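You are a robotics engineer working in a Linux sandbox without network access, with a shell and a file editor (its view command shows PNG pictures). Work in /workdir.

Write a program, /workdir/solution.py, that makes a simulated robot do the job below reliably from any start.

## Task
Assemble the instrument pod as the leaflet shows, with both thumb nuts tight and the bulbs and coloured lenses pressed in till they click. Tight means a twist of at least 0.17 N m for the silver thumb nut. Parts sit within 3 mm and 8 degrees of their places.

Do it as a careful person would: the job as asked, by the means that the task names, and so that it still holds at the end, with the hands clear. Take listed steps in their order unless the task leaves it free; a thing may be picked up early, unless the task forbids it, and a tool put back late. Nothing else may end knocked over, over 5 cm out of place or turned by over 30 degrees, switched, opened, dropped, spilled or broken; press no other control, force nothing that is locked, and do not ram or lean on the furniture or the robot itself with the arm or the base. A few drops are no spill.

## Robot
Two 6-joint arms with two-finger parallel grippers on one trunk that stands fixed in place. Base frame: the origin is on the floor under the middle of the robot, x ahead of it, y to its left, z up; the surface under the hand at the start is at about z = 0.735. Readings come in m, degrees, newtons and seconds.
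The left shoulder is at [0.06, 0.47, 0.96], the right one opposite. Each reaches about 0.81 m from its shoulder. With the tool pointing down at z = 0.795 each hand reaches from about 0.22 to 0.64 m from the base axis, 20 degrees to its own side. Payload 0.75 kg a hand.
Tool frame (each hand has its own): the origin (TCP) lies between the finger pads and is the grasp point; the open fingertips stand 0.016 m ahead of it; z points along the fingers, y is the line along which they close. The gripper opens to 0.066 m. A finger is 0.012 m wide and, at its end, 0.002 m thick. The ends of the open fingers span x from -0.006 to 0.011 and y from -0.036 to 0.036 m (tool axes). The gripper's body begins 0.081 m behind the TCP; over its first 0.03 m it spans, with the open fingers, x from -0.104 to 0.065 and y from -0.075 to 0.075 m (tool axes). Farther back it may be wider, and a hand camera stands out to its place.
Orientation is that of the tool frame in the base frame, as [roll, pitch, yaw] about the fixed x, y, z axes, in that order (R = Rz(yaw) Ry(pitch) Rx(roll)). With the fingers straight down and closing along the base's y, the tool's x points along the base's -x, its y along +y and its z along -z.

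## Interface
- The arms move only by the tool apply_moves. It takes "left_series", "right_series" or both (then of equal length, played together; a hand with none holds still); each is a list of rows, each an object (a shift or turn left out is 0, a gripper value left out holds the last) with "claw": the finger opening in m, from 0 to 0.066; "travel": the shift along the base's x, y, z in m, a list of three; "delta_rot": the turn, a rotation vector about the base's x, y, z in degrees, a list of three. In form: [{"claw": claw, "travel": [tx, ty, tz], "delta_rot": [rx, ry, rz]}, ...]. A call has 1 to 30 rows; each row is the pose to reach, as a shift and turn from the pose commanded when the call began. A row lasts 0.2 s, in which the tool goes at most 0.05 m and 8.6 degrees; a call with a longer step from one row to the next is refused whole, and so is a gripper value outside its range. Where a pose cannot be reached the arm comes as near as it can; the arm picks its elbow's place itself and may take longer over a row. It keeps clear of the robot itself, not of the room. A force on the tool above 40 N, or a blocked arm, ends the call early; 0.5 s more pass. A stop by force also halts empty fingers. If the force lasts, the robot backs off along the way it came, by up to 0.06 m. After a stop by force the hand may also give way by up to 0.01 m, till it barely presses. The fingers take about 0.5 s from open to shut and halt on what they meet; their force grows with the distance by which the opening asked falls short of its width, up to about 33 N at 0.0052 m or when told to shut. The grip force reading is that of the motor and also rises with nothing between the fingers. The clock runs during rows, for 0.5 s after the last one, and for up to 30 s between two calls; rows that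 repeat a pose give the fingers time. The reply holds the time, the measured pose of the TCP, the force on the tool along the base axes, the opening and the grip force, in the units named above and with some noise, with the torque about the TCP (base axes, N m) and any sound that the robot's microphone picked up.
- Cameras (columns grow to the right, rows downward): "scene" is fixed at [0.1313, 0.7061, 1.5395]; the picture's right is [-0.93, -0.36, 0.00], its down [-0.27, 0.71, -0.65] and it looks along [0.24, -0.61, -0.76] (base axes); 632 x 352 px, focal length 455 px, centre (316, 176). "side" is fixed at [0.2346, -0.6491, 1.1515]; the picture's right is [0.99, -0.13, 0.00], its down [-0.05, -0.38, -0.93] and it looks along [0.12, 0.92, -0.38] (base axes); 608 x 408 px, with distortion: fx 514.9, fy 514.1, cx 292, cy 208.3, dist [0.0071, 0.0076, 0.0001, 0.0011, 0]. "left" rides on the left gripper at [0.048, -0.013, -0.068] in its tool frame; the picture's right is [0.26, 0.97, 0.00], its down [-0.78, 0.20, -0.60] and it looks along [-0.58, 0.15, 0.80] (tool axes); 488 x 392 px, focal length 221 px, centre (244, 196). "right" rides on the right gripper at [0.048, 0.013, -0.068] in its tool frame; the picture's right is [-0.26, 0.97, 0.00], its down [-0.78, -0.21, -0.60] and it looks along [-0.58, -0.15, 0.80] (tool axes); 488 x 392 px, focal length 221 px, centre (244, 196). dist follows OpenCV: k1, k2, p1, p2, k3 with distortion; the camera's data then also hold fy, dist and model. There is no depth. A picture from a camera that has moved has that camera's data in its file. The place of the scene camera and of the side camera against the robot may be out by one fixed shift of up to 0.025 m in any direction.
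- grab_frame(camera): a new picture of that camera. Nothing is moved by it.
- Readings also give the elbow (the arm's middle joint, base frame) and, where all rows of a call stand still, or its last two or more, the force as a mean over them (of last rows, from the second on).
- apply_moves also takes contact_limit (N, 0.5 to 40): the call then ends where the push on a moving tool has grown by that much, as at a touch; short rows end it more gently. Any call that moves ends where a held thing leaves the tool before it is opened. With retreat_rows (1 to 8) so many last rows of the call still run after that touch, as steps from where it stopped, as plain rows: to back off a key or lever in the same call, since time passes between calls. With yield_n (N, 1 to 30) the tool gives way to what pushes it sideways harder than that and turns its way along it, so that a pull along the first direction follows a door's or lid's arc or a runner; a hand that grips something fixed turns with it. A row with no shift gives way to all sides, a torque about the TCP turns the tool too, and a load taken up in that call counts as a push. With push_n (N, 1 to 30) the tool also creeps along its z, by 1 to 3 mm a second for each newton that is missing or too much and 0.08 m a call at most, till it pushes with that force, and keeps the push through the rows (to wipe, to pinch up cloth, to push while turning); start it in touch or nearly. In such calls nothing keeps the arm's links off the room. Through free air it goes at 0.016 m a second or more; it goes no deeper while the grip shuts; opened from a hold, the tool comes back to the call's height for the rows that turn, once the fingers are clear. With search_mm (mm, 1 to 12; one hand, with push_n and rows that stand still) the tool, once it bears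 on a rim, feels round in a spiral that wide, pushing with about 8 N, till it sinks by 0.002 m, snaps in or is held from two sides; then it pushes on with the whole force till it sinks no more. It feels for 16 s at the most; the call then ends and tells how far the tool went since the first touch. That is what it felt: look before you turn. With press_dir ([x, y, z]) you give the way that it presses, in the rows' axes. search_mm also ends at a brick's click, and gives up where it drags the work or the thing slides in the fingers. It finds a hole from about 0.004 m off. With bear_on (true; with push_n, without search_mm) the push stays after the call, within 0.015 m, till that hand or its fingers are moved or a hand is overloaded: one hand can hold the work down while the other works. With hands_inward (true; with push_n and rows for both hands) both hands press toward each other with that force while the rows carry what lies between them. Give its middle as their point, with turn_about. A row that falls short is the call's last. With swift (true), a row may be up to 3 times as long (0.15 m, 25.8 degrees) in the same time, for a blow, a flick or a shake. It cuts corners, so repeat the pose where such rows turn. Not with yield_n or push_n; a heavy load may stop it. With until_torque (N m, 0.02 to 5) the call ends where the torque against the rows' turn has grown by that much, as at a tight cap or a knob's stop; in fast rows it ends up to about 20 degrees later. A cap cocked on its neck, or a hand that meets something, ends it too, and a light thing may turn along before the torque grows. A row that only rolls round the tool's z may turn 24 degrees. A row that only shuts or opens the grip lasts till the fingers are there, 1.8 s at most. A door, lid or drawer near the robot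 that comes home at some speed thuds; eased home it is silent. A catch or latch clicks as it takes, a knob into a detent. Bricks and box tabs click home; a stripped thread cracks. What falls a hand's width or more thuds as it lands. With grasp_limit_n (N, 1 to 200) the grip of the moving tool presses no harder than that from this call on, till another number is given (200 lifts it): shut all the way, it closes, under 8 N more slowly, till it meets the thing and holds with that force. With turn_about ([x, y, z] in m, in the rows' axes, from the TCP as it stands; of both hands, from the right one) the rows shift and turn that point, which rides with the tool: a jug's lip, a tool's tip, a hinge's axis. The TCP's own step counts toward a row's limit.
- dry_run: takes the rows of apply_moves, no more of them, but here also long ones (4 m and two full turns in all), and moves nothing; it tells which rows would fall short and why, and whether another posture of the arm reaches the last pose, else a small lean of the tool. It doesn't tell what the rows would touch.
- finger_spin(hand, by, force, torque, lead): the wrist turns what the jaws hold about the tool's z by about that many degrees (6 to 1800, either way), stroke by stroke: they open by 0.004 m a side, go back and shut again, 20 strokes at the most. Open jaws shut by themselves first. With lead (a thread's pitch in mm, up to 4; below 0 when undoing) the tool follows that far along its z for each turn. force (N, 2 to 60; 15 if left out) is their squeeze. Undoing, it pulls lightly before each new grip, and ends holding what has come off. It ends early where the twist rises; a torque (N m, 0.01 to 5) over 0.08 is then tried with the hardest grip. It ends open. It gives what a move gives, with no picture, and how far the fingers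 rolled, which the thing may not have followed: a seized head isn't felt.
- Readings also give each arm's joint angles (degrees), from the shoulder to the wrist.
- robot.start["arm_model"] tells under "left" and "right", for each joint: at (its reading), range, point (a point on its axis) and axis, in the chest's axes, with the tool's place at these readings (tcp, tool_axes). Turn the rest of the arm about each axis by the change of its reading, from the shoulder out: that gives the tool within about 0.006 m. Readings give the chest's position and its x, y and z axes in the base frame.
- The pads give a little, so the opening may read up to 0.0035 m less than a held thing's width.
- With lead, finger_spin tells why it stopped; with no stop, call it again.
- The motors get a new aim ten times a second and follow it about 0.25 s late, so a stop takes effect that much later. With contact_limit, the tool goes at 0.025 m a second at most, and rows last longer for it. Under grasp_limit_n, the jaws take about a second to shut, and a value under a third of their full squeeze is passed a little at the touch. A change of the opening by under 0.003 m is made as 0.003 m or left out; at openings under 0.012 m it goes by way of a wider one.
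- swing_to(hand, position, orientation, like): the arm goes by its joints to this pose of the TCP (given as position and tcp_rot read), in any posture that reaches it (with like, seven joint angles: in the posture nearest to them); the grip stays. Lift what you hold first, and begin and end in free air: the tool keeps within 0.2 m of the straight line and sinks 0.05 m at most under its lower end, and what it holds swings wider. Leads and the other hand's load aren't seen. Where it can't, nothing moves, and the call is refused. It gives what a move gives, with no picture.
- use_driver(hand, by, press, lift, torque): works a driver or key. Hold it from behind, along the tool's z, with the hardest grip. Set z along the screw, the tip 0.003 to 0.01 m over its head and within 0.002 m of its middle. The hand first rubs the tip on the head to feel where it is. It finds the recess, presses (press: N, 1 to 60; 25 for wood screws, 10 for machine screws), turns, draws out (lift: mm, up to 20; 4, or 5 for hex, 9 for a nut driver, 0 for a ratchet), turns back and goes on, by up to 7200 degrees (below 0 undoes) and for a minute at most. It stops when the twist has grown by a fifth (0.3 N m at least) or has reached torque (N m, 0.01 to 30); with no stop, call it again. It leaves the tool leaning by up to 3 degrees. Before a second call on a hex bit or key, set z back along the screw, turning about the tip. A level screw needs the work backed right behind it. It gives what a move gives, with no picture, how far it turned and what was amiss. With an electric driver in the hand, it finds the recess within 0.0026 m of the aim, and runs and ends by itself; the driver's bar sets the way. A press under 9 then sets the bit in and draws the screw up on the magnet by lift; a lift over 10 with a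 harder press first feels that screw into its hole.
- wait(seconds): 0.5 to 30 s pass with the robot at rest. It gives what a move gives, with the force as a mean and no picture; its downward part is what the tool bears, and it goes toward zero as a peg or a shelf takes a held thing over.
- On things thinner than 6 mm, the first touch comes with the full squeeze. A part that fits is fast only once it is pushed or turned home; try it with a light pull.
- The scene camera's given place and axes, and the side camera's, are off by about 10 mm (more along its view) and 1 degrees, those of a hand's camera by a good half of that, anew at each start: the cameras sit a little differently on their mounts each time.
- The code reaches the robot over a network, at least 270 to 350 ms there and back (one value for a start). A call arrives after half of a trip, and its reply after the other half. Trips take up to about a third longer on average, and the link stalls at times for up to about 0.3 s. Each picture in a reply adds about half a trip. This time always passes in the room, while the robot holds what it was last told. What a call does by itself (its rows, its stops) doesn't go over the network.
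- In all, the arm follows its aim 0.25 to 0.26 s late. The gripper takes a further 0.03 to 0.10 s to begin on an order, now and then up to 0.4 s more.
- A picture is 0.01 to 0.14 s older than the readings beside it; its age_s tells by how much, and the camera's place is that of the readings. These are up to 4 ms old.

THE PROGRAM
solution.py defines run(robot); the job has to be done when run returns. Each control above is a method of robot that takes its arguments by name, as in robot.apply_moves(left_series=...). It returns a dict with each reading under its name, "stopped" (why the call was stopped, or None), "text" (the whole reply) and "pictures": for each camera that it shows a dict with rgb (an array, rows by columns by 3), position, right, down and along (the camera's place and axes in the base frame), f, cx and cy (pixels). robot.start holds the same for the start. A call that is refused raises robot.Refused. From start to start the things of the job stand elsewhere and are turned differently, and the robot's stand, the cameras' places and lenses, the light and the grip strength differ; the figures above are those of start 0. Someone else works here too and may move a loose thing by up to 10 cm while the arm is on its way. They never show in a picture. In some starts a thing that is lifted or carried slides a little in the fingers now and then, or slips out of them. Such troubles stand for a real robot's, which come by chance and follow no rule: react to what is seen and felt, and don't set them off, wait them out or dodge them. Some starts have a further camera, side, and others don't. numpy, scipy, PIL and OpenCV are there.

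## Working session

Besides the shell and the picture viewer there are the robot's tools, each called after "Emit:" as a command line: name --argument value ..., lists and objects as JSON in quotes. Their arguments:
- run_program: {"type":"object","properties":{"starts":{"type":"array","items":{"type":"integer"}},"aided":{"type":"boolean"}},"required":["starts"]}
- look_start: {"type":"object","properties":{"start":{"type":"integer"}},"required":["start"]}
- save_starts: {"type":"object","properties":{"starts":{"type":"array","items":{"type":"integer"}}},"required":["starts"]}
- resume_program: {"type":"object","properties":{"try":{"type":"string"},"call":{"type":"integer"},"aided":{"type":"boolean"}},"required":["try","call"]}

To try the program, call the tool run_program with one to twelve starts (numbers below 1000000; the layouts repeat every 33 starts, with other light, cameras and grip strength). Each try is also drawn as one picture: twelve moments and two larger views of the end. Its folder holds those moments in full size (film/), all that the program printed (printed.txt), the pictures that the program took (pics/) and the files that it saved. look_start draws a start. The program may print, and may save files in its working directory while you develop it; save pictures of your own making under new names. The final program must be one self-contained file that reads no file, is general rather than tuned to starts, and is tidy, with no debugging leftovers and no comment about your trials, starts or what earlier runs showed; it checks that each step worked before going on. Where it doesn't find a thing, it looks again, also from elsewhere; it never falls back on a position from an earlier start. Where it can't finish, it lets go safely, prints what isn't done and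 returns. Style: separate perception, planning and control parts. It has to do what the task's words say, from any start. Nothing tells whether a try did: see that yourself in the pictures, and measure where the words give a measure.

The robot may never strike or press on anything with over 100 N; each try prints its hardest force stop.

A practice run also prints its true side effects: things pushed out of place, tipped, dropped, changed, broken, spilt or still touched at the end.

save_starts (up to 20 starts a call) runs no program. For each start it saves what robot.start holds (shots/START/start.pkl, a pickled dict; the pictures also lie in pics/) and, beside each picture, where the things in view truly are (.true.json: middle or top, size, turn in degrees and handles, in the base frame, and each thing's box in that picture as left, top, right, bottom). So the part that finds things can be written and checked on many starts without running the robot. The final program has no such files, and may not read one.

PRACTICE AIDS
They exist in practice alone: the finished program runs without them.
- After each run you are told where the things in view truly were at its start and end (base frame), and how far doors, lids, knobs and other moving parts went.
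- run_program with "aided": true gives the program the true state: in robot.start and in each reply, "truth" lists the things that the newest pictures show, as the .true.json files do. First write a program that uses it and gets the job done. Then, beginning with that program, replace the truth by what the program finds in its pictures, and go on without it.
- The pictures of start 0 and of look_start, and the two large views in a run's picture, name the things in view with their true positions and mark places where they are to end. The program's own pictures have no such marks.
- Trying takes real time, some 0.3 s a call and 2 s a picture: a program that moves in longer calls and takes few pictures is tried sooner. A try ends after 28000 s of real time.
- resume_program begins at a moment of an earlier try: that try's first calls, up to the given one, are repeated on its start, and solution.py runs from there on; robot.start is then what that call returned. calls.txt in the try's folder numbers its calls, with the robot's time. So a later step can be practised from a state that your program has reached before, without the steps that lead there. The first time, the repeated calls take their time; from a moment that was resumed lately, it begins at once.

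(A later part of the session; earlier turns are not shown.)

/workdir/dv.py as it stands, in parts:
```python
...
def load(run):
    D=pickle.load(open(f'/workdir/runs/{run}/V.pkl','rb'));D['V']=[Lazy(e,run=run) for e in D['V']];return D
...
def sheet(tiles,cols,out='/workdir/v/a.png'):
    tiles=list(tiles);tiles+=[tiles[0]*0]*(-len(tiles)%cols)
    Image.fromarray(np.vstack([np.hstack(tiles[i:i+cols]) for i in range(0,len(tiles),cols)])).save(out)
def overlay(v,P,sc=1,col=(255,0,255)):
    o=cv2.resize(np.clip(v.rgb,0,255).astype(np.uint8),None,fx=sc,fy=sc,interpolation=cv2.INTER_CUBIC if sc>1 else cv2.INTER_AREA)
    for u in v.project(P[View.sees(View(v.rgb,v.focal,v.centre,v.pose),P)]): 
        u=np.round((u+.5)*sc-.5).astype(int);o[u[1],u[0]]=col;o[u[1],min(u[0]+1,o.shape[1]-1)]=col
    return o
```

```bash
cd /workdir && cat x4.py devkit.py dv.py sv.py ed.py build.py m5.py; ls; cat truth.py
```

```text
def wrap_(owner,name,before=None,after=None):
    f=getattr(owner,name) if not isinstance(owner,dict) else owner[name]
    def g(*a,**k):
        if before: before(*a,**k)
        try: r=f(*a,**k)
        except Failed as e:
            if name in('plan','inspect','enter','fit'): log('  FAILED in',name,e)
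            raise
        if after: after(r,*a,**k)
        return r
    if isinstance(owner,dict): owner[name]=g
    else: setattr(owner,name,g)
G=globals();ST={}
def fmt(x,n=1): return '['+' '.join('%.*f'%(n,v) for v in np.ravel(x))+']'
def tell(name):
    spy=ST['spy']
    if not any('board' in t['name'] for t in spy.things.values()) or not spy.find('pod back'): return
    pod=spy.find('pod back')[0];W=inv(level([*pod[0][:2],0],pod[1]+90*DEG))
    log('  truth',*['%s %s t%s y%.0f;'%(t['name'].split()[-1],fmt(carry(W,p)/MM,0),t['tilt'],wrap(y+yaw_of(W)+90*DEG)/DEG) for p,y,t in spy.find(name.split()[-1] if 'lens' not in name and 'gauge' not in name else name.split()[0],True) if np.linalg.norm(carry(W,p)[:2]*[2,1])<.14 and kind_of(t['name'])],'pod',fmt(pod[0][:2]/MM,0),'%.0f'%(pod[1]/DEG+90))
def tilts(tr,K): return '%.0f/%.0f'%tuple(np.arccos(np.clip(-T[2,2],-1,1))/DEG*np.sign(-T[2,0]+1e-6) for T in(tr.start@HANDLING[K].grips[tr.grip],tr.goal@HANDLING[K].grips[tr.grip]))
wrap_(G,'calibrate',after=lambda r,arm,s:(log('calibrated',arm.hand,len(r),fmt(np.linalg.norm(arm.calibration.errors(arm.calibration.x),axis=1),0)),ST.setdefault('survey',[]).extend(pack(v,h=arm.hand) for v in r)))
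wrap_(Scene,'take_stock',after=lambda r,s,*a:log('stock',*['%s%s t%.0f'%(p.kind.name[:5],fmt(p.middle/MM,0),np.arccos(np.clip(p.pose[2,2],-1,1))/DEG) for p in s.loose()]))
_fs=fit_shape
def fit_shape(views,edges_for,pose,*a):
    f=_fs(views,edges_for,pose,*a);ST['fit']=(f,edges_for,pose,views);return f
def pod_seen(r,s,views,*a):
    f,ef,p,_=ST['fit'];mark(ef(views[-1],f.pose,2).points);log('  pod %.2f/%d'%(f.share,f.good),fmt(gap(p,f.pose)/U6))
wrap_(Scene,'see_pod',after=pod_seen)
_refine=refine
def refine(views,kind,pose,steady):
    s=_refine(views,kind,pose,steady);ST.setdefault('ref',[]).append(s)
    by=sys._getframe(1).f_code.co_name
    if by in('pick','confirm'): mark(kind.edges(views[-1],s.pose,2).points);log('  %s score %.2f'%(by,s.score),fmt(untwist(s.pose@inv(pose),carry(pose,kind.middle))/U6))
    if by=='confirm': tell(kind.name)
    return s
def inspected(r,b,arm,part):
    for k,v in enumerate(r): mark(part.kind.edges(v,part.pose,2).points,k-len(r))
    log('  inspect',part.kind.name,arm.hand,fmt(part.middle/MM,0),*['%.2f/t%.0f%s'%(s.score,np.arccos(np.clip(s.pose[2,2],-1,1))/DEG,'' if s.steady else 'u') for s in sorted(ST['ref'],key=lambda s:-s.score)[:5]],'views',len(r))
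wrap_(Bench,'inspect',before=lambda *a:ST.update(ref=[]),after=inspected)
def held_seen(f,view,mount,held,opening):
    w=View(view.rgb,view.focal,view.centre,mount);mark(carry(view.pose@inv(mount),held.kind.edges(w,f.pose,2,finger_solids(opening)).points))
    log('  held %.2f/%d'%(f.share,f.good),fmt(untwist(f.pose@inv(held.pose),held.middle)/U6),'open %.1f'%(opening/MM))
wrap_(G,'see_held',after=held_seen)
wrap_(Bench,'pick',before=lambda b,p,tr,v:log('PICK',p.kind.name,b.arms[tr.hand].hand,'final' if tr.final else 'relay',tilts(tr,p.kind),'cost %.1f open %.0f/%.0f'%(tr.cost,tr.opening/MM,tr.release/MM)))
wrap_(Bench,'plan');wrap_(Assembly,'enter');wrap_(Assembly,'fit',before=lambda b,s:log('SEAT',s.kind.name,s.place))
wrap_(Arm,'settle',after=lambda r,arm,goal,*a,**k:log('  settle',fmt(gap(goal,arm.pose)/U6)))
wrap_(Arm,'push',after=lambda r,arm,pose,a,b:log('  push %.0f'%b,fmt(gap(pose,arm.pose)/U6),fmt(arm.link.reply[arm.hand+'_ft_force'],0)))
wrap_(Assembly,'height',after=lambda r,b,arm,goal:(log('  height %.1f'%(r/MM)),arm.look(),tell(arm.held.kind.name)))
def print(*a): log('PRINT',*a)
def rolled(r,arm,pose,a,b,*x,**k):
    if not arm.held: return
    R=arm.link.reply;h=arm.hand;log('  roll %.0f..%.0f'%(a/DEG,b/DEG),'q %.1f'%(arm.q[5]/DEG),'z %.1f'%(arm.pose[2,3]/MM),'tz',R[h+'_ft_torque'][2],'f',fmt(R[h+'_ft_force'],0),'w %.1f'%(arm.opening/MM));arm.look();tell('nut')
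wrap_(Arm,'roll',after=rolled)
def tighten(job,arm,tool):
    q=arm.q[5];tool=arm.pose;arm.push(tool,0,12)
    for k in range(12):
        if q+3*DEG*(k+1)>170*DEG: break
        arm.roll(tool,q+3*DEG*k,q+3*DEG*(k+1),12)
        if abs(arm.link.reply[arm.hand+'_ft_torque'][2])>LIMIT[min(len(job.scene.fitted(NUT)),1)]: break
    arm.roll(tool,arm.q[5],arm.q[5],12);arm.push(arm.pose,12,0)
Assembly.tighten=tighten;LIMIT=(.4,1.)
KINDS={k.name:k for k in STOCK}
def checkpoint(job,n):
    return dict(n=n,call=len(CALLS),reply={k:v for k,v in job.link.reply.items() if k!='pictures'},arms=[(a.calibration.x,a.calibration.rough_base,a.calibration.nominal_mount,a.white_balance,a.aim,a.parked) for a in job.arms],pod=job.scene.pod,parts=[(p.kind.name,p.pose,p.steady,p.seat) for p in job.scene.parts])
def restore(spy,ck):
    job=Assembly.__new__(Assembly);job.link=Link(spy);job.link.reply=ck['reply'];job.scene=Scene();job.scene.pod=ck['pod'];job.arms=[]
    job.scene.parts=[Part(KINDS[n],*r) for n,*r in ck['parts']];CALLS.extend([('',{},{})]*ck['call'])
    for h,(x,rb,nm,wb,aim,parked) in zip(SIDE,ck['arms']):
        a=Arm.__new__(Arm);a.link,a.hand,a.calibration,a.white_balance,a.aim,a.held,a.parked=job.link,h,Calibration(h,nm,rb),wb,aim,None,parked;a.calibration.x=x;a.taken_at=None;job.arms.append(a)
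    return job
def run(robot):
    spy=ST['spy']=Spy(robot);CK=[]
    if RESUME: ck=[c for c in pickle.load(open('/workdir/runs/%s/V.pkl'%RESUME[0],'rb'))['CK'] if c['n']==RESUME[1]][0];job=restore(spy,ck)
    else: job=Assembly(spy)
    def save(): dump(CK=CK,survey=ST.get('survey'),things=[(t['name'],p,y,t) for p,y,t in spy.find('')] if spy.things and not RESUME else [],cal=[(a.calibration.x,a.calibration.rough_base,a.calibration.nominal_mount) for a in job.arms],scene=(job.scene.pod,[(p.kind.name,p.pose,p.steady,p.seat) for p in job.scene.parts]))
    try:
        if not RESUME: job.survey()
        for n,seat in enumerate(SEATS):
            if n in SKIP or (RESUME and n<ck['n']): continue
            CK.append(checkpoint(job,n));log('CK',n)
            try: persist(TRIES,lambda _: job.fit(seat))
            except Failed as e:
                log('GAVE UP',n,e)
                if n==5: break
        for arm in job.arms: arm.park()
    except Exception: log(traceback.format_exc()[-900:])
    log('END cpu %.0f'%time.process_time(),'fitted',len(job.scene.fitted()));save()
RESUME=None;SKIP=();TRIES=2
import pickle,time,traceback,re,sys
np.set_printoptions(precision=2,suppress=True,linewidth=190)
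U6=np.repeat([MM,DEG],3)
L=open('log.txt','w');CALLS=[];VIEWS=[];FITS=[];NOW=[0.]
_print=print
def log(*a): _print('[%d %.0fs]'%(len(CALLS),NOW[0]),*a,file=L,flush=True)
def extra(r): return [l for l in r['text'].split('\n') if l and not re.match(r'(t:|left_|right_|chest|\w+ joints allow)',l)]
class Spy:
    "wraps the robot: remembers the truth and logs the calls"
    def __init__(s,robot):
        s.robot=robot;s.start=robot.start;s.Refused=robot.Refused;s.things={};s.last=[];s.note(robot.start)
    def note(s,r):
        for t in r.get('truth') or []:
            key=[k for k,o in s.things.items() if o['name']==t['name'] and (('bulb' not in t['name'] and 'nut' not in t['name']) or np.linalg.norm(np.subtract(o['centre'],t['centre']))<.008)]
            s.things[key[0] if key else len(s.things)]=t
        s.last=r.get('truth') or s.last
    def __getattr__(s,k):
        def f(**kw):
            try: r=getattr(s.robot,k)(**kw)
            except s.Refused as e: log('REFUSED',k,e);raise
            s.note(r);CALLS.append((k,kw,{a:b for a,b in r.items() if a not in('pictures',)}));NOW[0]=r.get('t',NOW[0])
            if k!='grab_frame':
                x=[l for l in extra(r) if not re.match(r'(Done|Moved|stops so far|The arm (went|swung))',l)]
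                if x or r['stopped']: log('   >',k,r['stopped'],' | '.join(x)[:300])
            return r
        return f
    def world(s):
        b=[t for t in s.things.values() if 'board' in t['name']][0]
        return inv(level([*b['centre'][:2],.745],(b['yaw']+90)*DEG)@shift([-.02,0,0]))
    def find(s,name,last=False):
        W=s.world();return [(carry(W,t['centre']),t.get('yaw',0)*DEG+yaw_of(W),t) for t in (s.last if last else s.things.values()) if name in t['name']]
def pack(v,**kw): return dict(rgb=cv2.imencode('.jpg',np.clip(v.rgb*.8,0,255).astype(np.uint8),[cv2.IMWRITE_JPEG_QUALITY,98,cv2.IMWRITE_JPEG_SAMPLING_FACTOR,cv2.IMWRITE_JPEG_SAMPLING_FACTOR_444])[1],pose=v.pose.copy(),hidden=None if v.hidden is None else np.packbits(v.hidden),**kw)
_look=Arm.look
def look(arm):
    v=_look(arm);VIEWS.append(pack(v,h=arm.hand,q=arm.q,tool=arm.pose,opening=arm.opening,call=len(CALLS),by=sys._getframe(1).f_code.co_name+'<'+sys._getframe(2).f_code.co_name,held=arm.held and (arm.held.kind.name,arm.held.pose),marks=[],truth=CALLS[-1][2].get('truth')));return v
Arm.look=look
def mark(points,n=-1): VIEWS[n]['marks'].append(points)
def dump(**kw): pickle.dump(dict(V=VIEWS,calls=CALLS,**kw),open('V.pkl','wb'))
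def kind_of(n): return BULB if 'bulb' in n else NUT if 'nut' in n else FASCIA if 'fascia' in n else GAUGES[0] if 'speed' in n else GAUGES[1] if 'fuel' in n else LENSES[n.split()[0]] if 'lens' in n else None
from core import *
import pickle,glob
from PIL import Image
np.set_printoptions(precision=2,suppress=True,linewidth=190)
U6=np.repeat([MM,DEG],3)
class Lazy(dict):
    def __missing__(e,k):
        if k!='v': raise KeyError(k)
        rgb=cv2.imdecode(e['rgb'],1).astype(np.float32)/.8 if e['rgb'].ndim<3 else e['rgb'].astype(np.float32)
        h=e['hidden'];h=np.unpackbits(h).reshape(rgb.shape[:2])>0 if h is not None and h.ndim==1 else h
        e['v']=View(rgb,221.3,np.array([243.5,195.5]),e['pose'],h);return e['v']
def load(run):
    D=pickle.load(open(f'/workdir/runs/{run}/V.pkl','rb'));D['V']=[Lazy(e,run=run) for e in D['V']];return D
def crop(v,p,r,size=240,marks=(),text=''):
    "crop of radius r (m) round the point p"
    u=v.project(p);k=size/2/(r*v.focal/np.linalg.norm(v.eye-p));M=np.array([[k,0,size/2-k*u[0]],[0,k,size/2-k*u[1]]])
    o=cv2.warpAffine(np.clip(v.rgb,0,255).astype(np.uint8),M,(size,size),flags=cv2.INTER_CUBIC)
    for pts,col in marks:
        for w in v.project(pts).reshape(-1,2): cv2.circle(o,tuple(np.round(np.clip(M@np.r_[w,1],-999,9999)).astype(int)),1 if k>3.5 else 0,col,-1)
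    if text: cv2.putText(o,text,(3,14),0,.45,(255,255,0))
    return o
def sheet(tiles,cols,out='/workdir/v/a.png'):
    tiles=list(tiles);tiles+=[tiles[0]*0]*(-len(tiles)%cols)
    Image.fromarray(np.vstack([np.hstack(tiles[i:i+cols]) for i in range(0,len(tiles),cols)])).save(out)
def overlay(v,P,sc=1,col=(255,0,255)):
    o=cv2.resize(np.clip(v.rgb,0,255).astype(np.uint8),None,fx=sc,fy=sc,interpolation=cv2.INTER_CUBIC if sc>1 else cv2.INTER_AREA)
    for u in v.project(P[View.sees(View(v.rgb,v.focal,v.centre,v.pose),P)]): 
        u=np.round((u+.5)*sc-.5).astype(int);o[u[1],u[0]]=col;o[u[1],min(u[0]+1,o.shape[1]-1)]=col
    return o
"sv.py run first last [radius mm | 0 = whole] [cols]: the views between two call numbers"
from dv import *
import sys
D=load(sys.argv[1]);a,b=int(sys.argv[2]),int(sys.argv[3]);r=float(sys.argv[4]) if len(sys.argv)>4 else 22;cols=int(sys.argv[5]) if len(sys.argv)>5 else (6 if r else 3);T=[]
for e in D['V']:
    if a<=e['call']<=b:
        if r:
            p=carry(e['tool'],[.003,0,.014]) if e['held'] or not e['marks'] else e['marks'][0].mean(0) if len(e['marks'][0]) else carry(e['tool'],[.003,0,.014])
            T.append(crop(e['v'],p,r*MM,240,[(m,c) for m,c in zip(e['marks'],[(255,0,255),(0,255,255),(255,255,0)]*9)],str(e['call'])))
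        else:
            o=overlay(e['v'],np.vstack(e['marks']+[np.zeros((0,3))]),1 if cols<4 else .7);cv2.putText(o,'%d %s'%(e['call'],e['by']),(3,14),0,.45,(255,255,0));T.append(o)
sheet(T,cols)
def sub(f,a,b):
    import glob
    f=glob.glob('/workdir/src/%s_*.py'%f)[0] if len(f)==1 else f
    s=open(f).read();assert s.count(a)==1,(f,a[:60],s.count(a));open(f,'w').write(s.replace(a,b))
def between(f,a,z,b):
    "replaces from a up to (not including) z"
    import glob
    f=glob.glob('/workdir/src/%s_*.py'%f)[0] if len(f)==1 else f
    s=open(f).read();assert s.count(a)==1,(f,a[:60],s.count(a));i=s.index(a);j=s.index(z,i+len(a)) if z else len(s);open(f,'w').write(s[:i]+b+s[j:])
import glob,sys
code=''.join(open(f).read() for f in sorted(glob.glob('/workdir/src/[a-z]_*.py')))
open('/workdir/core.py','w').write(code)
if len(sys.argv)>1: open('/workdir/solution.py','w').write(code if sys.argv[1]=='final' else code+'\n'+open('/workdir/devkit.py').read()+'\n'+open(sys.argv[1]).read()+'\n'.join(sys.argv[2:])+'\n')
from dv import *
import time,truth,sys
t0=time.time()
def scene_of(s):
    th=truth.things(s)
    b=[t for t in th if 'board' in t['name']][0];W=inv(level([*b['centre'][:2],.745],(b['yaw']+90)*DEG)@shift([-.02,0,0]))
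    cals=[]
    for h in SIDE:
        c=Calibration(h,np.eye(4),W);cals.append(c)
    sc=Scene()
    for t in th:
        n=t['name'];K=BULB if 'bulb' in n else NUT if 'nut' in n else FASCIA if 'fascia' in n else GAUGES[0] if 'speed' in n else GAUGES[1] if 'fuel' in n else LENSES[n.split()[0]] if 'lens' in n else None
        if not K: continue
        yaw=t['yaw']*DEG+yaw_of(W)+(90*DEG if K.keyed else 180*DEG if 'lens' in n else 0)
        sc.parts.append(Part(K,level(carry(W,t['centre']),yaw)@turn(1,t['tilt']*DEG*(not K.keyed))@shift(-K.middle)))
    return sc,cals
def seats():
    return [(BULB,shift([x*MM,y*MM,.003])) for x,y in SOCKETS]+[(k,shift([0,r[0]*MM,.003])) for k,r in zip(GAUGES,GAUGE_RINGS)]+[(FASCIA,shift([0,0,.018]))]+[(NUT,shift([0,y*MM,.046])) for x,y in STUDS]+[(LENSES[c],shift([x*MM,-.008,.04])) for c,(x,_) in COLLARS.items()]
if __name__=='__main__':
  for s in map(int,sys.argv[1:]):
    sc,cals=scene_of(s);out=[];t0=time.time()
    for K,seat in seats():
        p=[p for p in sc.parts if p.kind is K and p.seat is None][0];o=K.name[:4]+':'
        for leg in range(4):
            try: tr=plan_transfer(cals,K,p.pose,seat,obstacles_for(sc,p))
            except Failed: o+='FAIL';break
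            o+='LR'[tr.hand]+'%.0f/%.0f(%.1f)'%(*[np.arccos(np.clip(-(T@HANDLING[K].grips[tr.grip])[2,2],-1,1))/DEG*np.sign(-(T@HANDLING[K].grips[tr.grip])[2,0]+1e-6) for T in(tr.start,tr.goal)],tr.cost);p.pose=tr.goal
            if tr.final: break
        p.seat=seat;p.pose=seat;out.append(o)
    print(s,'%.0fs'%(time.time()-t0),*out,flush=True)
D.pkl
D2.pkl
M.pkl
M2.pkl
RUNS.pkl
S.pkl
__pycache__
a.py
an1.py
an2.py
an3.py
an4.py
an5.py
ba.py
ba2.py
build.py
core.py
devkit.py
dv.py
ed.py
fing.py
fing2.py
lib0.py
m1.py
m2.py
m3.py
m4.py
m5.py
m6.py
m7.py
m8.py
mont.py
pics
runs
shots
solution.py
src
start0
sv.py
t1.py
t2.py
truth.py
v
vis0.py
x1.py
x2.py
x3.py
x4.py
x5.py
import json,glob,pickle
def things(s):
    out={}
    for c in ['scene','side','left','right']:
        try: t=json.load(open(f'/workdir/shots/{s}/pics/000_{c}.true.json'))['things']
        except FileNotFoundError: continue
        for o in t: out[(o['name'],tuple(o['centre']))]=o
    return list(out.values())
def start(s): return pickle.load(open(f'/workdir/shots/{s}/start.pkl','rb'))
```

```bash
cd /workdir && awk -F'[][ ]' '$2>=405' runs/017_start4/log.txt | grep -v "  roll\|settle" | cut -c1-200 | head -150; wc -l runs/017_start4/log.txt
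```

```text
[406 728s]   truth nut [1 95 44] t0 y-134; pod [-99 94] -86
[408 729s]   truth nut [0 95 44] t0 y-135; pod [-99 97] -88
[410 731s]   truth nut [0 95 44] t0 y-135; pod [-99 97] -88
[411 733s]   push 0 [-0.7 0.4 0.3 0.1 0.1 0.0] [-4 3 -0]
[416 740s]   pod 0.04/4 [2.2 3.2 0.1 -0.0 0.0 -0.5]
[416 740s]   confirm score 0.65 [0.2 5.7 -0.2 -0.2 0.1 1.9]
[416 740s]   truth nut [0 95 44] t0 y-135; pod [-99 98] -88
[416 740s] CK 7
[416 740s] SEAT thumb nut (0, -95, 35.7)
[421 748s]   inspect thumb nut right [101 -257 4] 0.84/t1 0.82/t0 0.77/t2u 0.74/t178 0.57/t91 views 2
[421 748s] PICK thumb nut right final 1/0 cost 0.0 open 37/37
[427 756s]   pick score 0.77 [0.6 0.0 -1.1 -0.2 0.2 -0.6]
[430 760s]   held 0.60/61 [-0.8 0.5 0.7 1.1 -1.2 -0.1] open 23.6
[432 764s]   held 0.71/70 [0.1 0.2 -0.2 -0.2 -1.3 0.1] open 23.6
[434 766s]   pod 0.00/0 [-0.0 0.0 0.0 0.0 0.0 0.0]
[436 768s]   pod 0.00/0 [-0.0 -0.0 0.0 0.0 0.0 0.0]
[438 770s]   pod 0.20/28 [-9.1 4.1 0.5 0.0 -0.0 4.0]
[441 775s]   pod 0.03/1 [6.6 5.3 -0.1 -0.0 0.0 -0.4]
[446 786s]   FAILED in fit the pod was not found
[446 786s] PRINT Trying again: the pod was not found
[446 786s] SEAT thumb nut (0, -95, 35.7)
[450 790s]   inspect thumb nut right [100 -257 5] 0.81/t0 0.81/t2 0.75/t1u 0.70/t178 0.58/t91 views 2
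[450 790s] PICK thumb nut right final -0/0 cost 0.0 open 37/37
[457 800s]   pick score 0.87 [-0.5 -0.3 -0.8 -0.4 -0.8 12.3]
[462 808s]   held 0.71/70 [-0.9 -0.2 0.9 -0.1 -1.6 -0.2] open 23.6
[464 811s]   held 0.71/70 [-0.1 0.0 0.2 -0.2 -0.5 -0.1] open 23.6
[466 813s]   pod 0.00/0 [-0.0 0.0 0.0 0.0 0.0 0.0]
[468 815s]   pod 0.00/0 [0.0 0.0 0.0 0.0 0.0 0.0]
[470 818s]   pod 0.10/13 [-1.5 1.7 0.1 -0.1 -0.1 1.9]
[473 822s]   pod 0.03/1 [7.2 5.5 -0.1 -0.0 0.0 -0.5]
[478 833s]   FAILED in fit the pod was not found
[478 833s] GAVE UP 7 the pod was not found
[478 833s] CK 8
[478 833s] SEAT green lens (25, -8, 39.5)
[484 842s]   inspect green lens right [-103 -164 6] 0.87/t90 0.87/t90 0.82/t90u 0.74/t101u 0.65/t180 views 2
[484 842s] PICK green lens right final 37/-52 cost 0.6 open 25/25
[490 851s]   pick score 0.94 [-0.4 -0.8 -0.0 0.0 -0.1 -1.1]
[494 856s]   held 0.86/37 [-0.1 0.4 0.8 0.1 1.2 0.1] open 11.4
[496 860s]   held 0.73/32 [0.4 0.3 -1.4 -0.4 -1.8 -0.5] open 11.4
[501 867s]   pod 0.00/0 [0.0 0.0 0.0 0.0 0.0 -0.0]
[501 867s] REFUSED swing_to it found no way there; nothing moved
[509 883s]   FAILED in fit swing_to was refused: it found no way there; nothing moved
[509 883s] PRINT Trying again: swing_to was refused: it found no way there; nothing moved
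[509 883s] SEAT green lens (25, -8, 39.5)
[516 892s]   inspect green lens right [-101 -163 7] 0.90/t90 0.89/t90 0.84/t93u 0.83/t96u 0.72/t71u views 2
[516 892s] PICK green lens right final 38/-52 cost 0.6 open 25/25
[522 900s]   pick score 0.93 [-0.2 0.1 -0.4 -0.0 -0.2 -0.4]
[525 904s]   held 0.86/37 [0.5 -0.0 0.6 0.3 1.5 0.4] open 11.4
[527 907s]   held 0.77/34 [0.3 0.2 -1.3 -0.2 -1.8 -0.2] open 11.4
[531 914s]   pod 0.00/0 [0.0 0.0 -0.0 0.0 0.0 -0.0]
[531 914s] REFUSED swing_to it found no way there; nothing moved
[538 929s]   FAILED in fit swing_to was refused: it found no way there; nothing moved
[538 929s] GAVE UP 8 swing_to was refused: it found no way there; nothing moved
[538 929s] CK 9
[538 929s] SEAT blue lens (0, -8, 39.5)
[550 946s]   inspect blue lens right [-59 -327 -1] 0.73/t89 0.72/t90 0.69/t83u 0.65/t89 0.64/t90 views 3
[550 946s] PICK blue lens right final 37/-52 cost 1.7 open 25/25
[556 954s]   pick score 0.94 [-0.1 0.1 -1.0 0.3 -0.2 1.1]
[559 958s]   held 0.83/34 [0.1 0.4 1.4 0.6 1.4 0.8] open 11.2
[561 962s]   held 0.90/35 [-0.3 -0.0 0.4 0.5 0.4 0.5] open 11.2
[567 971s]   pod 0.01/2 [9.4 -2.1 0.6 -0.0 0.0 4.1]
[569 975s]   pod 0.07/3 [6.2 2.5 0.1 -0.0 0.0 1.5]
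[571 978s]   pod 0.15/9 [3.4 -0.8 0.2 -0.0 0.0 1.1]
[574 982s]   pod 0.00/0 [-0.0 0.0 0.0 0.0 0.0 0.0]
[579 994s]   FAILED in fit the pod was not found
[579 994s] PRINT Trying again: the pod was not found
[579 994s] SEAT blue lens (0, -8, 39.5)
[591 1011s]   inspect blue lens right [-57 -325 0] 0.72/t86 0.71/t90 0.66/t86u 0.63/t86 0.61/t0 views 3
[591 1011s] PICK blue lens right final 34/-52 cost 1.3 open 25/25
[595 1017s]   pick score 0.88 [0.6 0.5 -1.3 0.2 -0.2 -1.3]
[600 1027s]   FAILED in fit the blue lens is not held as it should be
[600 1027s] GAVE UP 9 the blue lens is not held as it should be
[600 1027s] CK 10
[600 1027s] SEAT red lens (-25, -8, 39.5)
[600 1027s]   FAILED in plan no way was found to bring the red lens to its place
[607 1038s]   inspect red lens right [-50 -182 4] 0.89/t90 0.89/t90 0.85/t83u 0.84/t84u 0.71/t111u views 2
[607 1038s]   FAILED in plan no way was found to bring the red lens to its place
[607 1038s]   FAILED in fit no way was found to bring the red lens to its place
[607 1038s] PRINT Trying again: no way was found to bring the red lens to its place
[607 1038s] SEAT red lens (-25, -8, 39.5)
[607 1038s]   FAILED in plan no way was found to bring the red lens to its place
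[611 1050s]   inspect red lens right [-50 -183 7] 0.74/t90 0.73/t90 0.69/t61u 0.68/t84u 0.68/t87u views 2
[611 1050s] PICK red lens right relay 45/45 cost 6.1 open 18/25
[618 1063s]   pick score 0.66 [-1.9 0.4 0.8 0.6 -0.3 -0.8]
[623 1071s]   held 0.42/21 [-0.5 -0.0 0.9 -0.7 0.5 -0.7] open 11.4
[625 1074s]   held 0.44/22 [-0.3 0.2 0.5 0.4 0.3 0.3] open 11.4
[628 1079s] REFUSED swing_to it found no way there; nothing moved
[635 1093s]   FAILED in fit swing_to was refused: it found no way there; nothing moved
[635 1093s] GAVE UP 10 swing_to was refused: it found no way there; nothing moved
[637 1097s] END cpu 107 fitted 4
323 runs/017_start4/log.txt
```

```bash
cd /workdir && grep -n "lens" runs/016_start*/log.txt | cut -c1-220 | head -40; ls runs/017_start4 runs/017_start4/film; cat runs/017_start4/printed.txt | tail -30 | cut -c1-300
```

```text
runs/016_start1/log.txt:124:[280 888s] SEAT green lens (25, -8, 39.5)
runs/016_start1/log.txt:125:[280 888s]   FAILED in plan no way was found to bring the green lens to its place
runs/016_start1/log.txt:126:[284 894s]   inspect green lens right [-88 -151 5] 0.79/t90 0.77/t90 0.71/t84u 0.71/t78u 0.65/t180 views 2
runs/016_start1/log.txt:127:[284 894s]   FAILED in plan no way was found to bring the green lens to its place
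runs/016_start1/log.txt:128:[284 894s]   FAILED in fit no way was found to bring the green lens to its place
runs/016_start1/log.txt:129:[284 894s] PRINT Trying again: no way was found to bring the green lens to its place
runs/016_start1/log.txt:130:[284 894s] SEAT green lens (25, -8, 39.5)
runs/016_start1/log.txt:131:[284 894s]   FAILED in plan no way was found to bring the green lens to its place
runs/016_start1/log.txt:132:[288 904s]   inspect green lens right [-88 -152 6] 0.88/t90 0.88/t90 0.85/t97u 0.84/t89u 0.83/t91u views 2
runs/016_start1/log.txt:133:[288 904s]   FAILED in plan no way was found to bring the green lens to its place
runs/016_start1/log.txt:134:[288 904s]   FAILED in fit no way was found to bring the green lens to its place
runs/016_start1/log.txt:135:[288 904s] GAVE UP 8 no way was found to bring the green lens to its place
runs/016_start1/log.txt:137:[288 904s] SEAT blue lens (0, -8, 39.5)
runs/016_start1/log.txt:138:[292 912s]   inspect blue lens right [-10 -310 -4] 0.85/t90 0.84/t90 0.81/t89u 0.79/t91u 0.78/t93u views 2
runs/016_start1/log.txt:139:[292 912s] PICK blue lens right final 38/-52 cost 0.6 open 25/25
runs/016_start1/log.txt:150:[315 951s] SEAT blue lens (0, -8, 39.5)
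runs/016_start1/log.txt:152:[329 970s]   FAILED in inspect the blue lens was not where it had been
runs/016_start1/log.txt:153:[329 970s]   FAILED in fit the blue lens was not where it had been
runs/016_start1/log.txt:154:[329 970s] GAVE UP 9 the blue lens was not where it had been
runs/016_start1/log.txt:156:[329 970s] SEAT red lens (-25, -8, 39.5)
runs/016_start1/log.txt:157:[333 988s]   inspect red lens right [116 -186 5] 0.90/t90 0.89/t90 0.83/t88u 0.82/t84u 0.77/t180 views 2
runs/016_start1/log.txt:158:[333 988s] PICK red lens right final 37/-52 cost 2.5 open 25/25
runs/016_start1/log.txt:169:[355 1025s] SEAT red lens (-25, -8, 39.5)
runs/016_start1/log.txt:176:[413 1103s]   FAILED in inspect the red lens was not where it had been
runs/016_start1/log.txt:177:[413 1103s]   FAILED in fit the red lens was not where it had been
runs/016_start1/log.txt:178:[413 1103s] GAVE UP 10 the red lens was not where it had been
runs/016_start4/log.txt:120:[314 909s] SEAT green lens (25, -8, 39.5)
runs/016_start4/log.txt:125:[354 960s]   FAILED in inspect the green lens was not where it had been
runs/016_start4/log.txt:126:[354 960s]   FAILED in fit the green lens was not where it had been
runs/016_start4/log.txt:127:[354 960s] PRINT Trying again: the green lens was not where it had been
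runs/016_start4/log.txt:128:[354 960s] SEAT green lens (25, -8, 39.5)
runs/016_start4/log.txt:129:[354 960s]   FAILED in plan no way was found to bring the green lens to its place
runs/016_start4/log.txt:133:[394 1016s]   FAILED in inspect the green lens was not where it had been
runs/016_start4/log.txt:134:[394 1016s]   FAILED in fit the green lens was not where it had been
runs/016_start4/log.txt:135:[394 1016s] GAVE UP 8 the green lens was not where it had been
runs/016_start4/log.txt:137:[394 1016s] SEAT blue lens (0, -8, 39.5)
runs/016_start4/log.txt:138:[405 1031s]   inspect blue lens right [-59 -327 -3] 0.72/t90 0.71/t90 0.70/t179 0.68/t86u 0.68/t88u views 3
runs/016_start4/log.txt:139:[405 1031s] PICK blue lens right final 37/-52 cost 1.8 open 25/25
runs/016_start4/log.txt:141:[410 1040s]   FAILED in fit the blue lens has moved
runs/016_start4/log.txt:142:[410 1040s] PRINT Trying again: the blue lens has moved
runs/017_start4:
V.pkl
calls.txt
film
film.png
log.txt
pics
printed.txt
solution.py

runs/017_start4/film:
00_0s.png
01_33s.png
02_91s.png
03_133s.png
04_188s.png
05_262s.png
06_333s.png
07_494s.png
08_681s.png
09_839s.png
10_982s.png
11_1097s.png
```

```bash
cd /workdir && sed -n 138,176p runs/016_start1/log.txt | cut -c1-220; sed -n 1,135p runs/017_start4/log.txt | cut -c1-170
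```

```text
[292 912s]   inspect blue lens right [-10 -310 -4] 0.85/t90 0.84/t90 0.81/t89u 0.79/t91u 0.78/t93u views 2
[292 912s] PICK blue lens right final 38/-52 cost 0.6 open 25/25
[296 918s]   pick score 0.92 [-0.3 -2.9 1.0 -0.2 -0.0 -0.9]
[298 922s]   settle [-1.3 0.5 -0.0 0.0 0.1 0.1]
[300 924s]   held 0.76/28 [1.5 1.7 -2.6 0.4 1.6 0.1] open 11.4
[302 927s]   held 0.97/37 [0.3 0.2 -0.5 0.2 0.3 0.2] open 11.4
[305 932s]   pod 0.17/20 [-0.3 0.5 0.2 0.1 0.0 -3.1]
[307 935s]   pod 0.19/60 [4.5 -0.7 0.1 -0.0 0.1 4.9]
[309 938s]   pod 0.21/85 [4.0 -1.0 0.5 -0.1 0.0 5.0]
[312 942s]   pod 0.18/85 [7.0 -0.3 0.0 -0.3 -0.2 9.4]
[315 951s]   FAILED in fit the pod was not found
[315 951s] PRINT Trying again: the pod was not found
[315 951s] SEAT blue lens (0, -8, 39.5)
[329 970s] stock fasci[-95 -11 60] t20 speed[-54 344 7] t1 fuel [134 230 17] t1 bulb[-74 80 7] t90 bulb[-140 90 -4] t90 bulb[-156 198 -4] t90 green[-88 -152 6] t90 red l[117 -185 4] t90 blue [-130 21 2] t90
[329 970s]   FAILED in inspect the blue lens was not where it had been
[329 970s]   FAILED in fit the blue lens was not where it had been
[329 970s] GAVE UP 9 the blue lens was not where it had been
[329 970s] CK 10
[329 970s] SEAT red lens (-25, -8, 39.5)
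[333 988s]   inspect red lens right [116 -186 5] 0.90/t90 0.89/t90 0.83/t88u 0.82/t84u 0.77/t180 views 2
[333 988s] PICK red lens right final 37/-52 cost 2.5 open 25/25
[337 994s]   pick score 0.86 [-1.2 -0.3 0.2 -0.4 0.2 1.5]
[338 997s]   settle [-0.5 -0.6 -0.3 -0.1 0.1 0.1]
[340 999s]   held 0.72/26 [0.0 0.8 -1.1 -0.1 -4.5 0.6] open 11.4
[342 1002s]   held 0.59/20 [0.1 -0.1 -0.0 -0.1 0.3 0.0] open 11.4
[345 1006s]   pod 0.13/11 [0.4 -4.5 -0.1 -0.0 -0.0 0.6]
[347 1009s]   pod 0.19/49 [8.4 1.1 -0.3 -0.1 0.1 4.5]
[349 1012s]   pod 0.19/68 [5.4 -1.5 -1.3 -0.0 -0.2 6.8]
[352 1016s]   pod 0.19/91 [6.8 -0.4 0.2 0.0 0.1 9.6]
[355 1025s]   FAILED in fit the pod was not found
[355 1025s] PRINT Trying again: the pod was not found
[355 1025s] SEAT red lens (-25, -8, 39.5)
[369 1048s] stock fasci[-95 -11 60] t20 speed[-54 344 7] t1 fuel [134 230 17] t1 bulb[-74 80 7] t90 bulb[-140 90 -4] t90 bulb[-156 198 -4] t90 green[-88 -152 6] t90 blue [-130 21 2] t90
[369 1048s] stock fasci[-95 -11 60] t20 speed[-54 344 7] t1 fuel [134 230 17] t1 bulb[-74 80 7] t90 bulb[-140 90 -4] t90 bulb[-156 198 -4] t90 green[-88 -152 6] t90 blue [-130 21 2] t90
[391 1075s] stock fasci[-95 -11 60] t20 speed[-54 344 7] t1 fuel [134 230 17] t1 bulb[-74 80 7] t90 bulb[-140 90 -4] t90 bulb[-156 198 -4] t90 green[-88 -152 6] t90 blue [-130 21 2] t90
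[391 1075s] stock fasci[-95 -11 60] t20 speed[-54 344 7] t1 fuel [134 230 17] t1 bulb[-74 80 7] t90 bulb[-140 90 -4] t90 bulb[-156 198 -4] t90 green[-88 -152 6] t90 blue [-130 21 2] t90
[413 1103s] stock fasci[-95 -11 60] t20 speed[-54 344 7] t1 fuel [134 230 17] t1 bulb[-74 80 7] t90 bulb[-140 90 -4] t90 bulb[-156 198 -4] t90 green[-88 -152 6] t90 blue [-130 21 2] t90
[413 1103s] stock fasci[-95 -11 60] t20 speed[-54 344 7] t1 fuel [134 230 17] t1 bulb[-74 80 7] t90 bulb[-140 90 -4] t90 bulb[-156 198 -4] t90 green[-88 -152 6] t90 blue [-130 21 2] t90
[413 1103s]   FAILED in inspect the red lens was not where it had been
[27 33s] calibrated left 13 [1 3 2 3 1 2 4 2 3 3 3 3 3 1]
[54 67s] calibrated right 13 [2 2 1 2 1 6 1 2 6 3 2 3 4 3]
[54 67s]   pod 0.80/937 [0.1 0.7 0.0 0.4 -0.1 0.1]
[54 67s] stock fasci[117 -0 14] t0 speed[89 199 16] t2 fuel [191 182 7] t1 bulb[-63 154 6] t89 bulb[-91 276 6] t89 bulb[-168 141 -3] t90 thumb[114 -186 5] t0 thumb[102 -2
[54 67s] CK 3
[54 67s] SEAT speedometer (0, 45, 3)
[59 96s]   inspect speedometer left [87 198 20] 0.78/t1 0.78/t1 0.73/t1u 0.73/t1u 0.73/t1u views 2
[59 96s] PICK speedometer left final 1/0 cost 0.0 open 66/66
[63 101s]   pick score 0.83 [2.2 0.2 -3.3 0.1 -0.4 -2.5]
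[64 105s]   settle [-0.3 -0.0 -0.2 -0.1 0.1 0.2]
[66 106s]   held 0.80/115 [0.2 -0.4 0.6 0.4 0.7 1.9] open 55.5
[68 110s]   held 0.80/112 [0.3 -0.1 -0.2 -0.3 -1.2 0.4] open 55.5
[70 112s]   pod 1.00/114 [-1.8 -1.1 -0.5 0.0 0.0 -0.3]
[73 115s]   held 0.83/116 [0.1 -0.0 -0.4 0.0 0.1 -0.2] open 55.5
[73 115s]   pod 0.95/104 [2.0 0.6 -0.2 0.2 -0.0 0.2]
[75 120s]   settle [-0.5 0.0 -0.2 0.1 0.1 -0.2]
[77 124s]   push 3 [0.5 -0.7 0.4 -0.2 -0.1 -0.2] [3 -4 1]
[77 124s]   height 0.9
[78 124s]   truth speedometer [2 44 22] t1 y0; pod [0 0] 0
[79 125s]   push 1 [-0.0 -0.3 -0.0 -0.1 0.0 0.1] [2 -2 1]
[84 133s]   pod 0.86/248 [0.0 -0.1 -0.8 0.1 -0.1 -0.1]
[84 133s]   confirm score 0.84 [-1.2 0.6 2.3 1.7 0.9 0.6]
[84 133s]   truth speedometer [2 45 21] t0 y0; pod [0 -1] 0
[84 133s] CK 4
[84 133s] SEAT fuel gauge (0, -53, 3)
[88 138s]   inspect fuel gauge left [191 180 8] 0.94/t0 0.93/t0 0.88/t0u 0.88/t0u 0.61/t91 views 2
[88 138s] PICK fuel gauge left final 30/30 cost 0.6 open 52/52
[92 144s]   pick score 0.88 [-0.1 0.3 -1.6 -0.2 -0.1 -1.0]
[93 147s]   settle [-0.1 0.7 -0.2 0.4 -0.0 -0.1]
[95 149s]   held 0.56/73 [-1.6 -1.2 -0.6 0.6 8.4 -0.4] open 36.7
[97 152s]   held 0.49/64 [0.0 -0.0 -0.7 1.6 1.8 1.3] open 36.7
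[102 159s]   pod 0.99/77 [-1.0 0.6 -0.2 0.1 0.0 0.0]
[105 163s]   held 0.45/59 [0.2 -0.3 -0.1 0.1 -0.6 1.5] open 36.7
[105 163s]   pod 0.95/101 [0.5 -0.4 -0.0 0.0 -0.1 0.2]
[108 168s]   settle [-0.0 -0.0 0.4 0.1 -0.0 0.1]
[110 173s]   push 3 [0.7 -0.6 2.9 -0.2 -0.2 -0.0] [2 -2 3]
[110 173s]   height 3.4
[111 173s]   truth gauge [2 -51 24] t9 y6; pod [1 -2] 0
[113 175s]   held 0.52/67 [-0.0 -0.0 0.2 0.5 -0.5 0.0] open 36.5
[113 175s]   pod 0.95/102 [-0.0 -0.9 -0.2 0.0 -0.0 0.1]
[115 179s]   settle [0.1 0.1 0.4 -0.1 0.1 0.0]
[117 184s]   push 3 [1.3 -0.9 3.1 -0.2 -0.4 -0.1] [3 -2 3]
[117 184s]   height 3.6
[118 184s]   truth gauge [3 -51 24] t9 y6; pod [1 -3] 0
[120 186s]   held 0.49/65 [-0.0 -0.0 0.2 0.8 -0.9 0.1] open 36.5
[120 186s]   pod 0.96/106 [0.5 -0.7 -0.1 0.1 -0.1 0.2]
[122 190s]   settle [-0.0 0.0 -0.1 -0.1 -0.0 -0.1]
[124 194s]   push 3 [0.1 -1.4 2.8 -0.4 -0.4 -0.2] [2 -2 1]
[124 194s]   height 3.3
[125 194s]   truth gauge [1 -51 24] t8 y6; pod [2 -4] 1
[127 196s]   held 0.45/61 [-0.0 0.1 0.1 1.3 -0.7 0.1] open 36.5
[127 196s]   pod 0.95/104 [0.1 -1.3 0.0 -0.1 0.1 0.7]
[128 199s]   settle [-0.6 0.2 -0.1 0.2 0.3 0.0]
[130 203s]   push 3 [2.6 -0.8 2.3 -0.4 -0.3 0.3] [4 -4 2]
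[130 203s]   height 2.8
[131 203s]   truth gauge [2 -52 24] t8 y8; pod [2 -4] 1
[133 205s]   held 0.45/65 [-0.1 0.0 0.1 0.5 -0.3 0.0] open 36.5
[133 205s]   pod 0.97/104 [0.5 -0.1 -0.2 0.0 -0.1 0.1]
[134 208s]   settle [-0.1 0.4 0.4 -0.1 0.1 0.0]
[136 212s]   push 3 [0.1 -1.4 3.0 -0.2 -0.2 -0.3] [1 -2 3]
[136 212s]   height 3.5
[137 212s]   truth gauge [2 -52 24] t8 y8; pod [1 -3] 1
[139 214s]   held 0.59/88 [-0.3 0.1 2.1 0.8 -6.2 -0.6] open 36.5
[139 214s]   pod 0.96/101 [-0.5 1.1 -0.2 0.1 -0.1 -0.2]
[142 220s]   settle [-0.2 0.9 -0.6 0.2 0.3 0.0]
[144 224s]   push 3 [-0.4 -0.8 0.5 -0.1 -0.2 -0.0] [2 -1 1]
[144 224s]   height 1.0
[145 224s]   truth gauge [1 -53 24] t2 y8; pod [0 -2] 1
[146 226s]   push 1 [-0.1 0.2 -0.0 0.1 -0.1 -0.1] [0 -0 0]
[150 231s]   pod 0.81/199 [-0.6 0.2 -0.8 0.1 -0.1 -0.2]
[150 231s]   confirm score 0.83 [-0.6 0.5 0.7 0.8 0.5 2.3]
[150 231s]   truth gauge [2 -53 21] t0 y-2; pod [0 -1] 1
[150 231s] CK 5
[150 231s] SEAT fascia (0, 0, 17.3)
[154 235s]   inspect fascia left [117 -1 14] 0.89/t0 0.88/t0 0.84/t0u 0.84/t0u 0.35/t0 views 2
[154 235s] PICK fascia left final -38/-38 cost 1.2 open 32/32
[159 243s]   pick score 0.04 [2.1 5.3 -1.3 -1.4 0.0 -1.1]
[160 246s]   FAILED in fit the fascia has moved
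[160 246s] PRINT Trying again: the fascia has moved
[160 246s] SEAT fascia (0, 0, 17.3)
[168 256s]   inspect fascia left [98 56 13] 0.69/t0 0.65/t0 0.63/t0u 0.61/t0u 0.25/t3 views 3
[168 256s] PICK fascia left final -15/-15 cost 0.4 open 32/32
[172 262s]   pick score 0.80 [-0.5 0.8 1.8 -0.1 0.6 -0.1]
[174 267s]   settle [-0.9 1.0 0.9 0.4 0.2 0.2]
[176 268s]   held 0.64/128 [0.2 -0.9 -1.6 0.2 -0.4 0.2] open 21.1
[178 271s]   held 0.58/115 [-0.1 -0.0 0.3 -0.2 0.0 0.0] open 21.1
[182 275s]   pod 0.81/144 [0.9 -0.8 -0.5 0.1 -0.1 -0.2]
[185 279s]   held 0.66/131 [-0.6 -0.0 2.6 0.3 -0.3 -0.3] open 21.1
[186 282s]   settle [0.5 0.3 0.6 0.0 -0.3 -0.1]
[188 287s]   push 3 [4.3 -3.7 15.5 -1.1 -1.4 -0.4] [-3 4 9]
[188 287s]   height 16.1
[189 287s]   truth fascia [2 -2 49] t2 y-1; pod [3 -5] 1
[191 289s]   held 0.63/125 [-0.0 -0.3 -0.4 1.5 0.1 0.1] open 21.1
[193 293s]   settle [-0.4 0.5 -0.9 0.2 -0.0 0.1]
[195 298s]   push 3 [0.8 -0.6 0.4 -0.2 -0.1 0.1] [0 -2 0]
[195 298s]   height 0.9
[196 298s]   truth fascia [0 0 33] t1 y0; pod [2 -4] 1
[197 300s]   push 1 [-0.0 0.1 0.1 0.0 0.0 0.0] [1 -2 -1]
[202 307s]   confirm score 0.90 [0.8 -1.1 0.8 0.1 -0.1 0.2]
[202 307s]   truth fascia [-1 0 33] t0 y0; pod [2 -4] 1
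[202 307s] CK 6
[202 307s] SEAT thumb nut (0, 95, 35.7)
[214 348s]   inspect thumb nut right [113 -186 5] 0.70/t1 0.70/t1 0.67/t0 0.66/t0 0.65/t179 views 3
[214 348s] PICK thumb nut right relay -15/-15 cost 2.4 open 37/37
[222 386s]   pick score 0.82 [0.7 -0.3 -0.5 -0.0 2.0 -4.5]
[223 389s]   settle [-1.0 -0.5 0.2 -0.1 -0.1 0.3]
[225 390s]   held 0.64/63 [-0.5 0.3 1.1 -0.4 -1.7 -0.1] open 23.6
[227 394s]   held 0.60/59 [0.1 -0.1 -0.7 -0.7 -0.6 0.1] open 23.6
[229 396s]   held 0.59/57 [0.2 0.1 -0.4 -0.8 -1.8 0.3] open 23.6
[239 414s]   inspect thumb nut left [-71 11 5] 0.84/t0 0.83/t0 0.79/t1u 0.71/t178 0.60/t91 views 2
[239 414s] PICK thumb nut left final -0/0 cost 0.0 open 37/37
[243 420s]   pick score 0.80 [0.6 -0.6 -0.5 -0.6 -0.1 2.4]
[244 423s]   settle [-0.1 0.2 -0.8 -0.0 0.1 0.0]
[246 424s]   held 0.60/60 [-0.5 -0.5 0.4 0.3 1.0 -0.3] open 23.6
[248 428s]   held 0.71/71 [0.4 0.1 -0.4 0.9 0.0 -0.0] open 23.6
[250 429s]   pod 0.71/93 [1.1 -1.5 0.8 0.0 -0.3 0.2]
[254 435s]   held 0.67/66 [-0.1 -0.1 0.4 0.1 -1.9 -0.3] open 23.6
[254 435s]   pod 0.72/36 [0.1 0.2 0.7 0.1 -0.2 0.1]
[257 441s]   settle [-0.2 -1.0 -0.2 -0.2 -0.0 0.0]
[259 444s]   push 3 [-0.5 0.8 0.1 0.1 0.1 0.0] [-2 3 1]
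[259 444s]   height 11.4
[260 444s]   truth nut [-0 95 56] t2 y-171; pod [2 -4] 1
[261 450s]   roll -160..-80 q -80.2 z 67.6 tz 0.05 f [0 -1 1] w 23.6
[262 450s]   truth nut [-0 95 56] t1 y111; pod [2 -4] 1
[263 453s]   roll -80..0 q -0.3 z 67.4 tz 0.05 f [-3 3 -0] w 23.6
[264 453s]   truth nut [-0 96 56] t1 y31; pod [2 -4] 1
[265 456s]   roll 0..80 q 79.4 z 67.3 tz 0.04 f [-2 1 0] w 23.6
[266 456s]   truth nut [-0 96 56] t2 y-49; pod [2 -4] 1
[267 460s]   roll 80..160 q 159.5 z 67.3 tz 0.09 f [-4 3 0] w 23.6
[268 460s]   truth nut [-0 95 56] t2 y-128; pod [2 -4] 1
[269 462s]   push 0 [1.1 -0.9 0.2 -0.3 -0.3 -0.0] [4 -3 -1]
[275 477s]   settle [0.3 -0.7 -0.0 -0.1 -0.0 0.1]
[277 482s]   roll -160..-80 q -80.7 z 61.0 tz 0.12 f [-2 -0 1] w 23.6
[278 482s]   truth nut [-0 95 49] t0 y149; pod [2 -3] 1
[279 486s]   roll -80..0 q -0.4 z 60.7 tz 0.04 f [4 -4 4] w 23.6
```

View /workdir/start0/pics/000_scene.png

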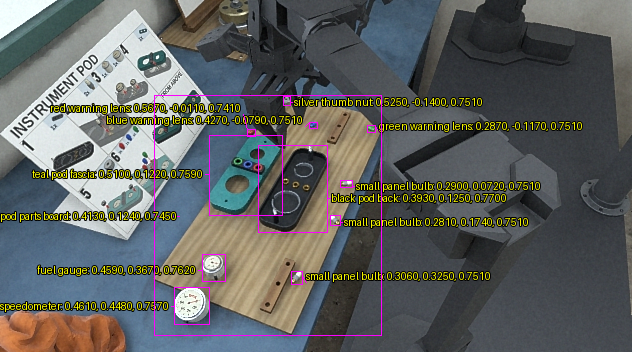

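```bash
cd /workdir && cat > a.py <<'E'
from dv import *
D=load('017_start4')
T=[]
for c in (84,150,178,185,191,202):
    e=[e for e in D['V'] if e['call']==c][-1];o=overlay(e['v'],np.zeros((0,3)),1);cv2.putText(o,'%d %s'%(e['call'],e['by']),(3,14),0,.45,(255,255,0));T.append(o)
sheet(T,3)
E
python3 build.py && python3 a.py
```

```text
(no output)
```

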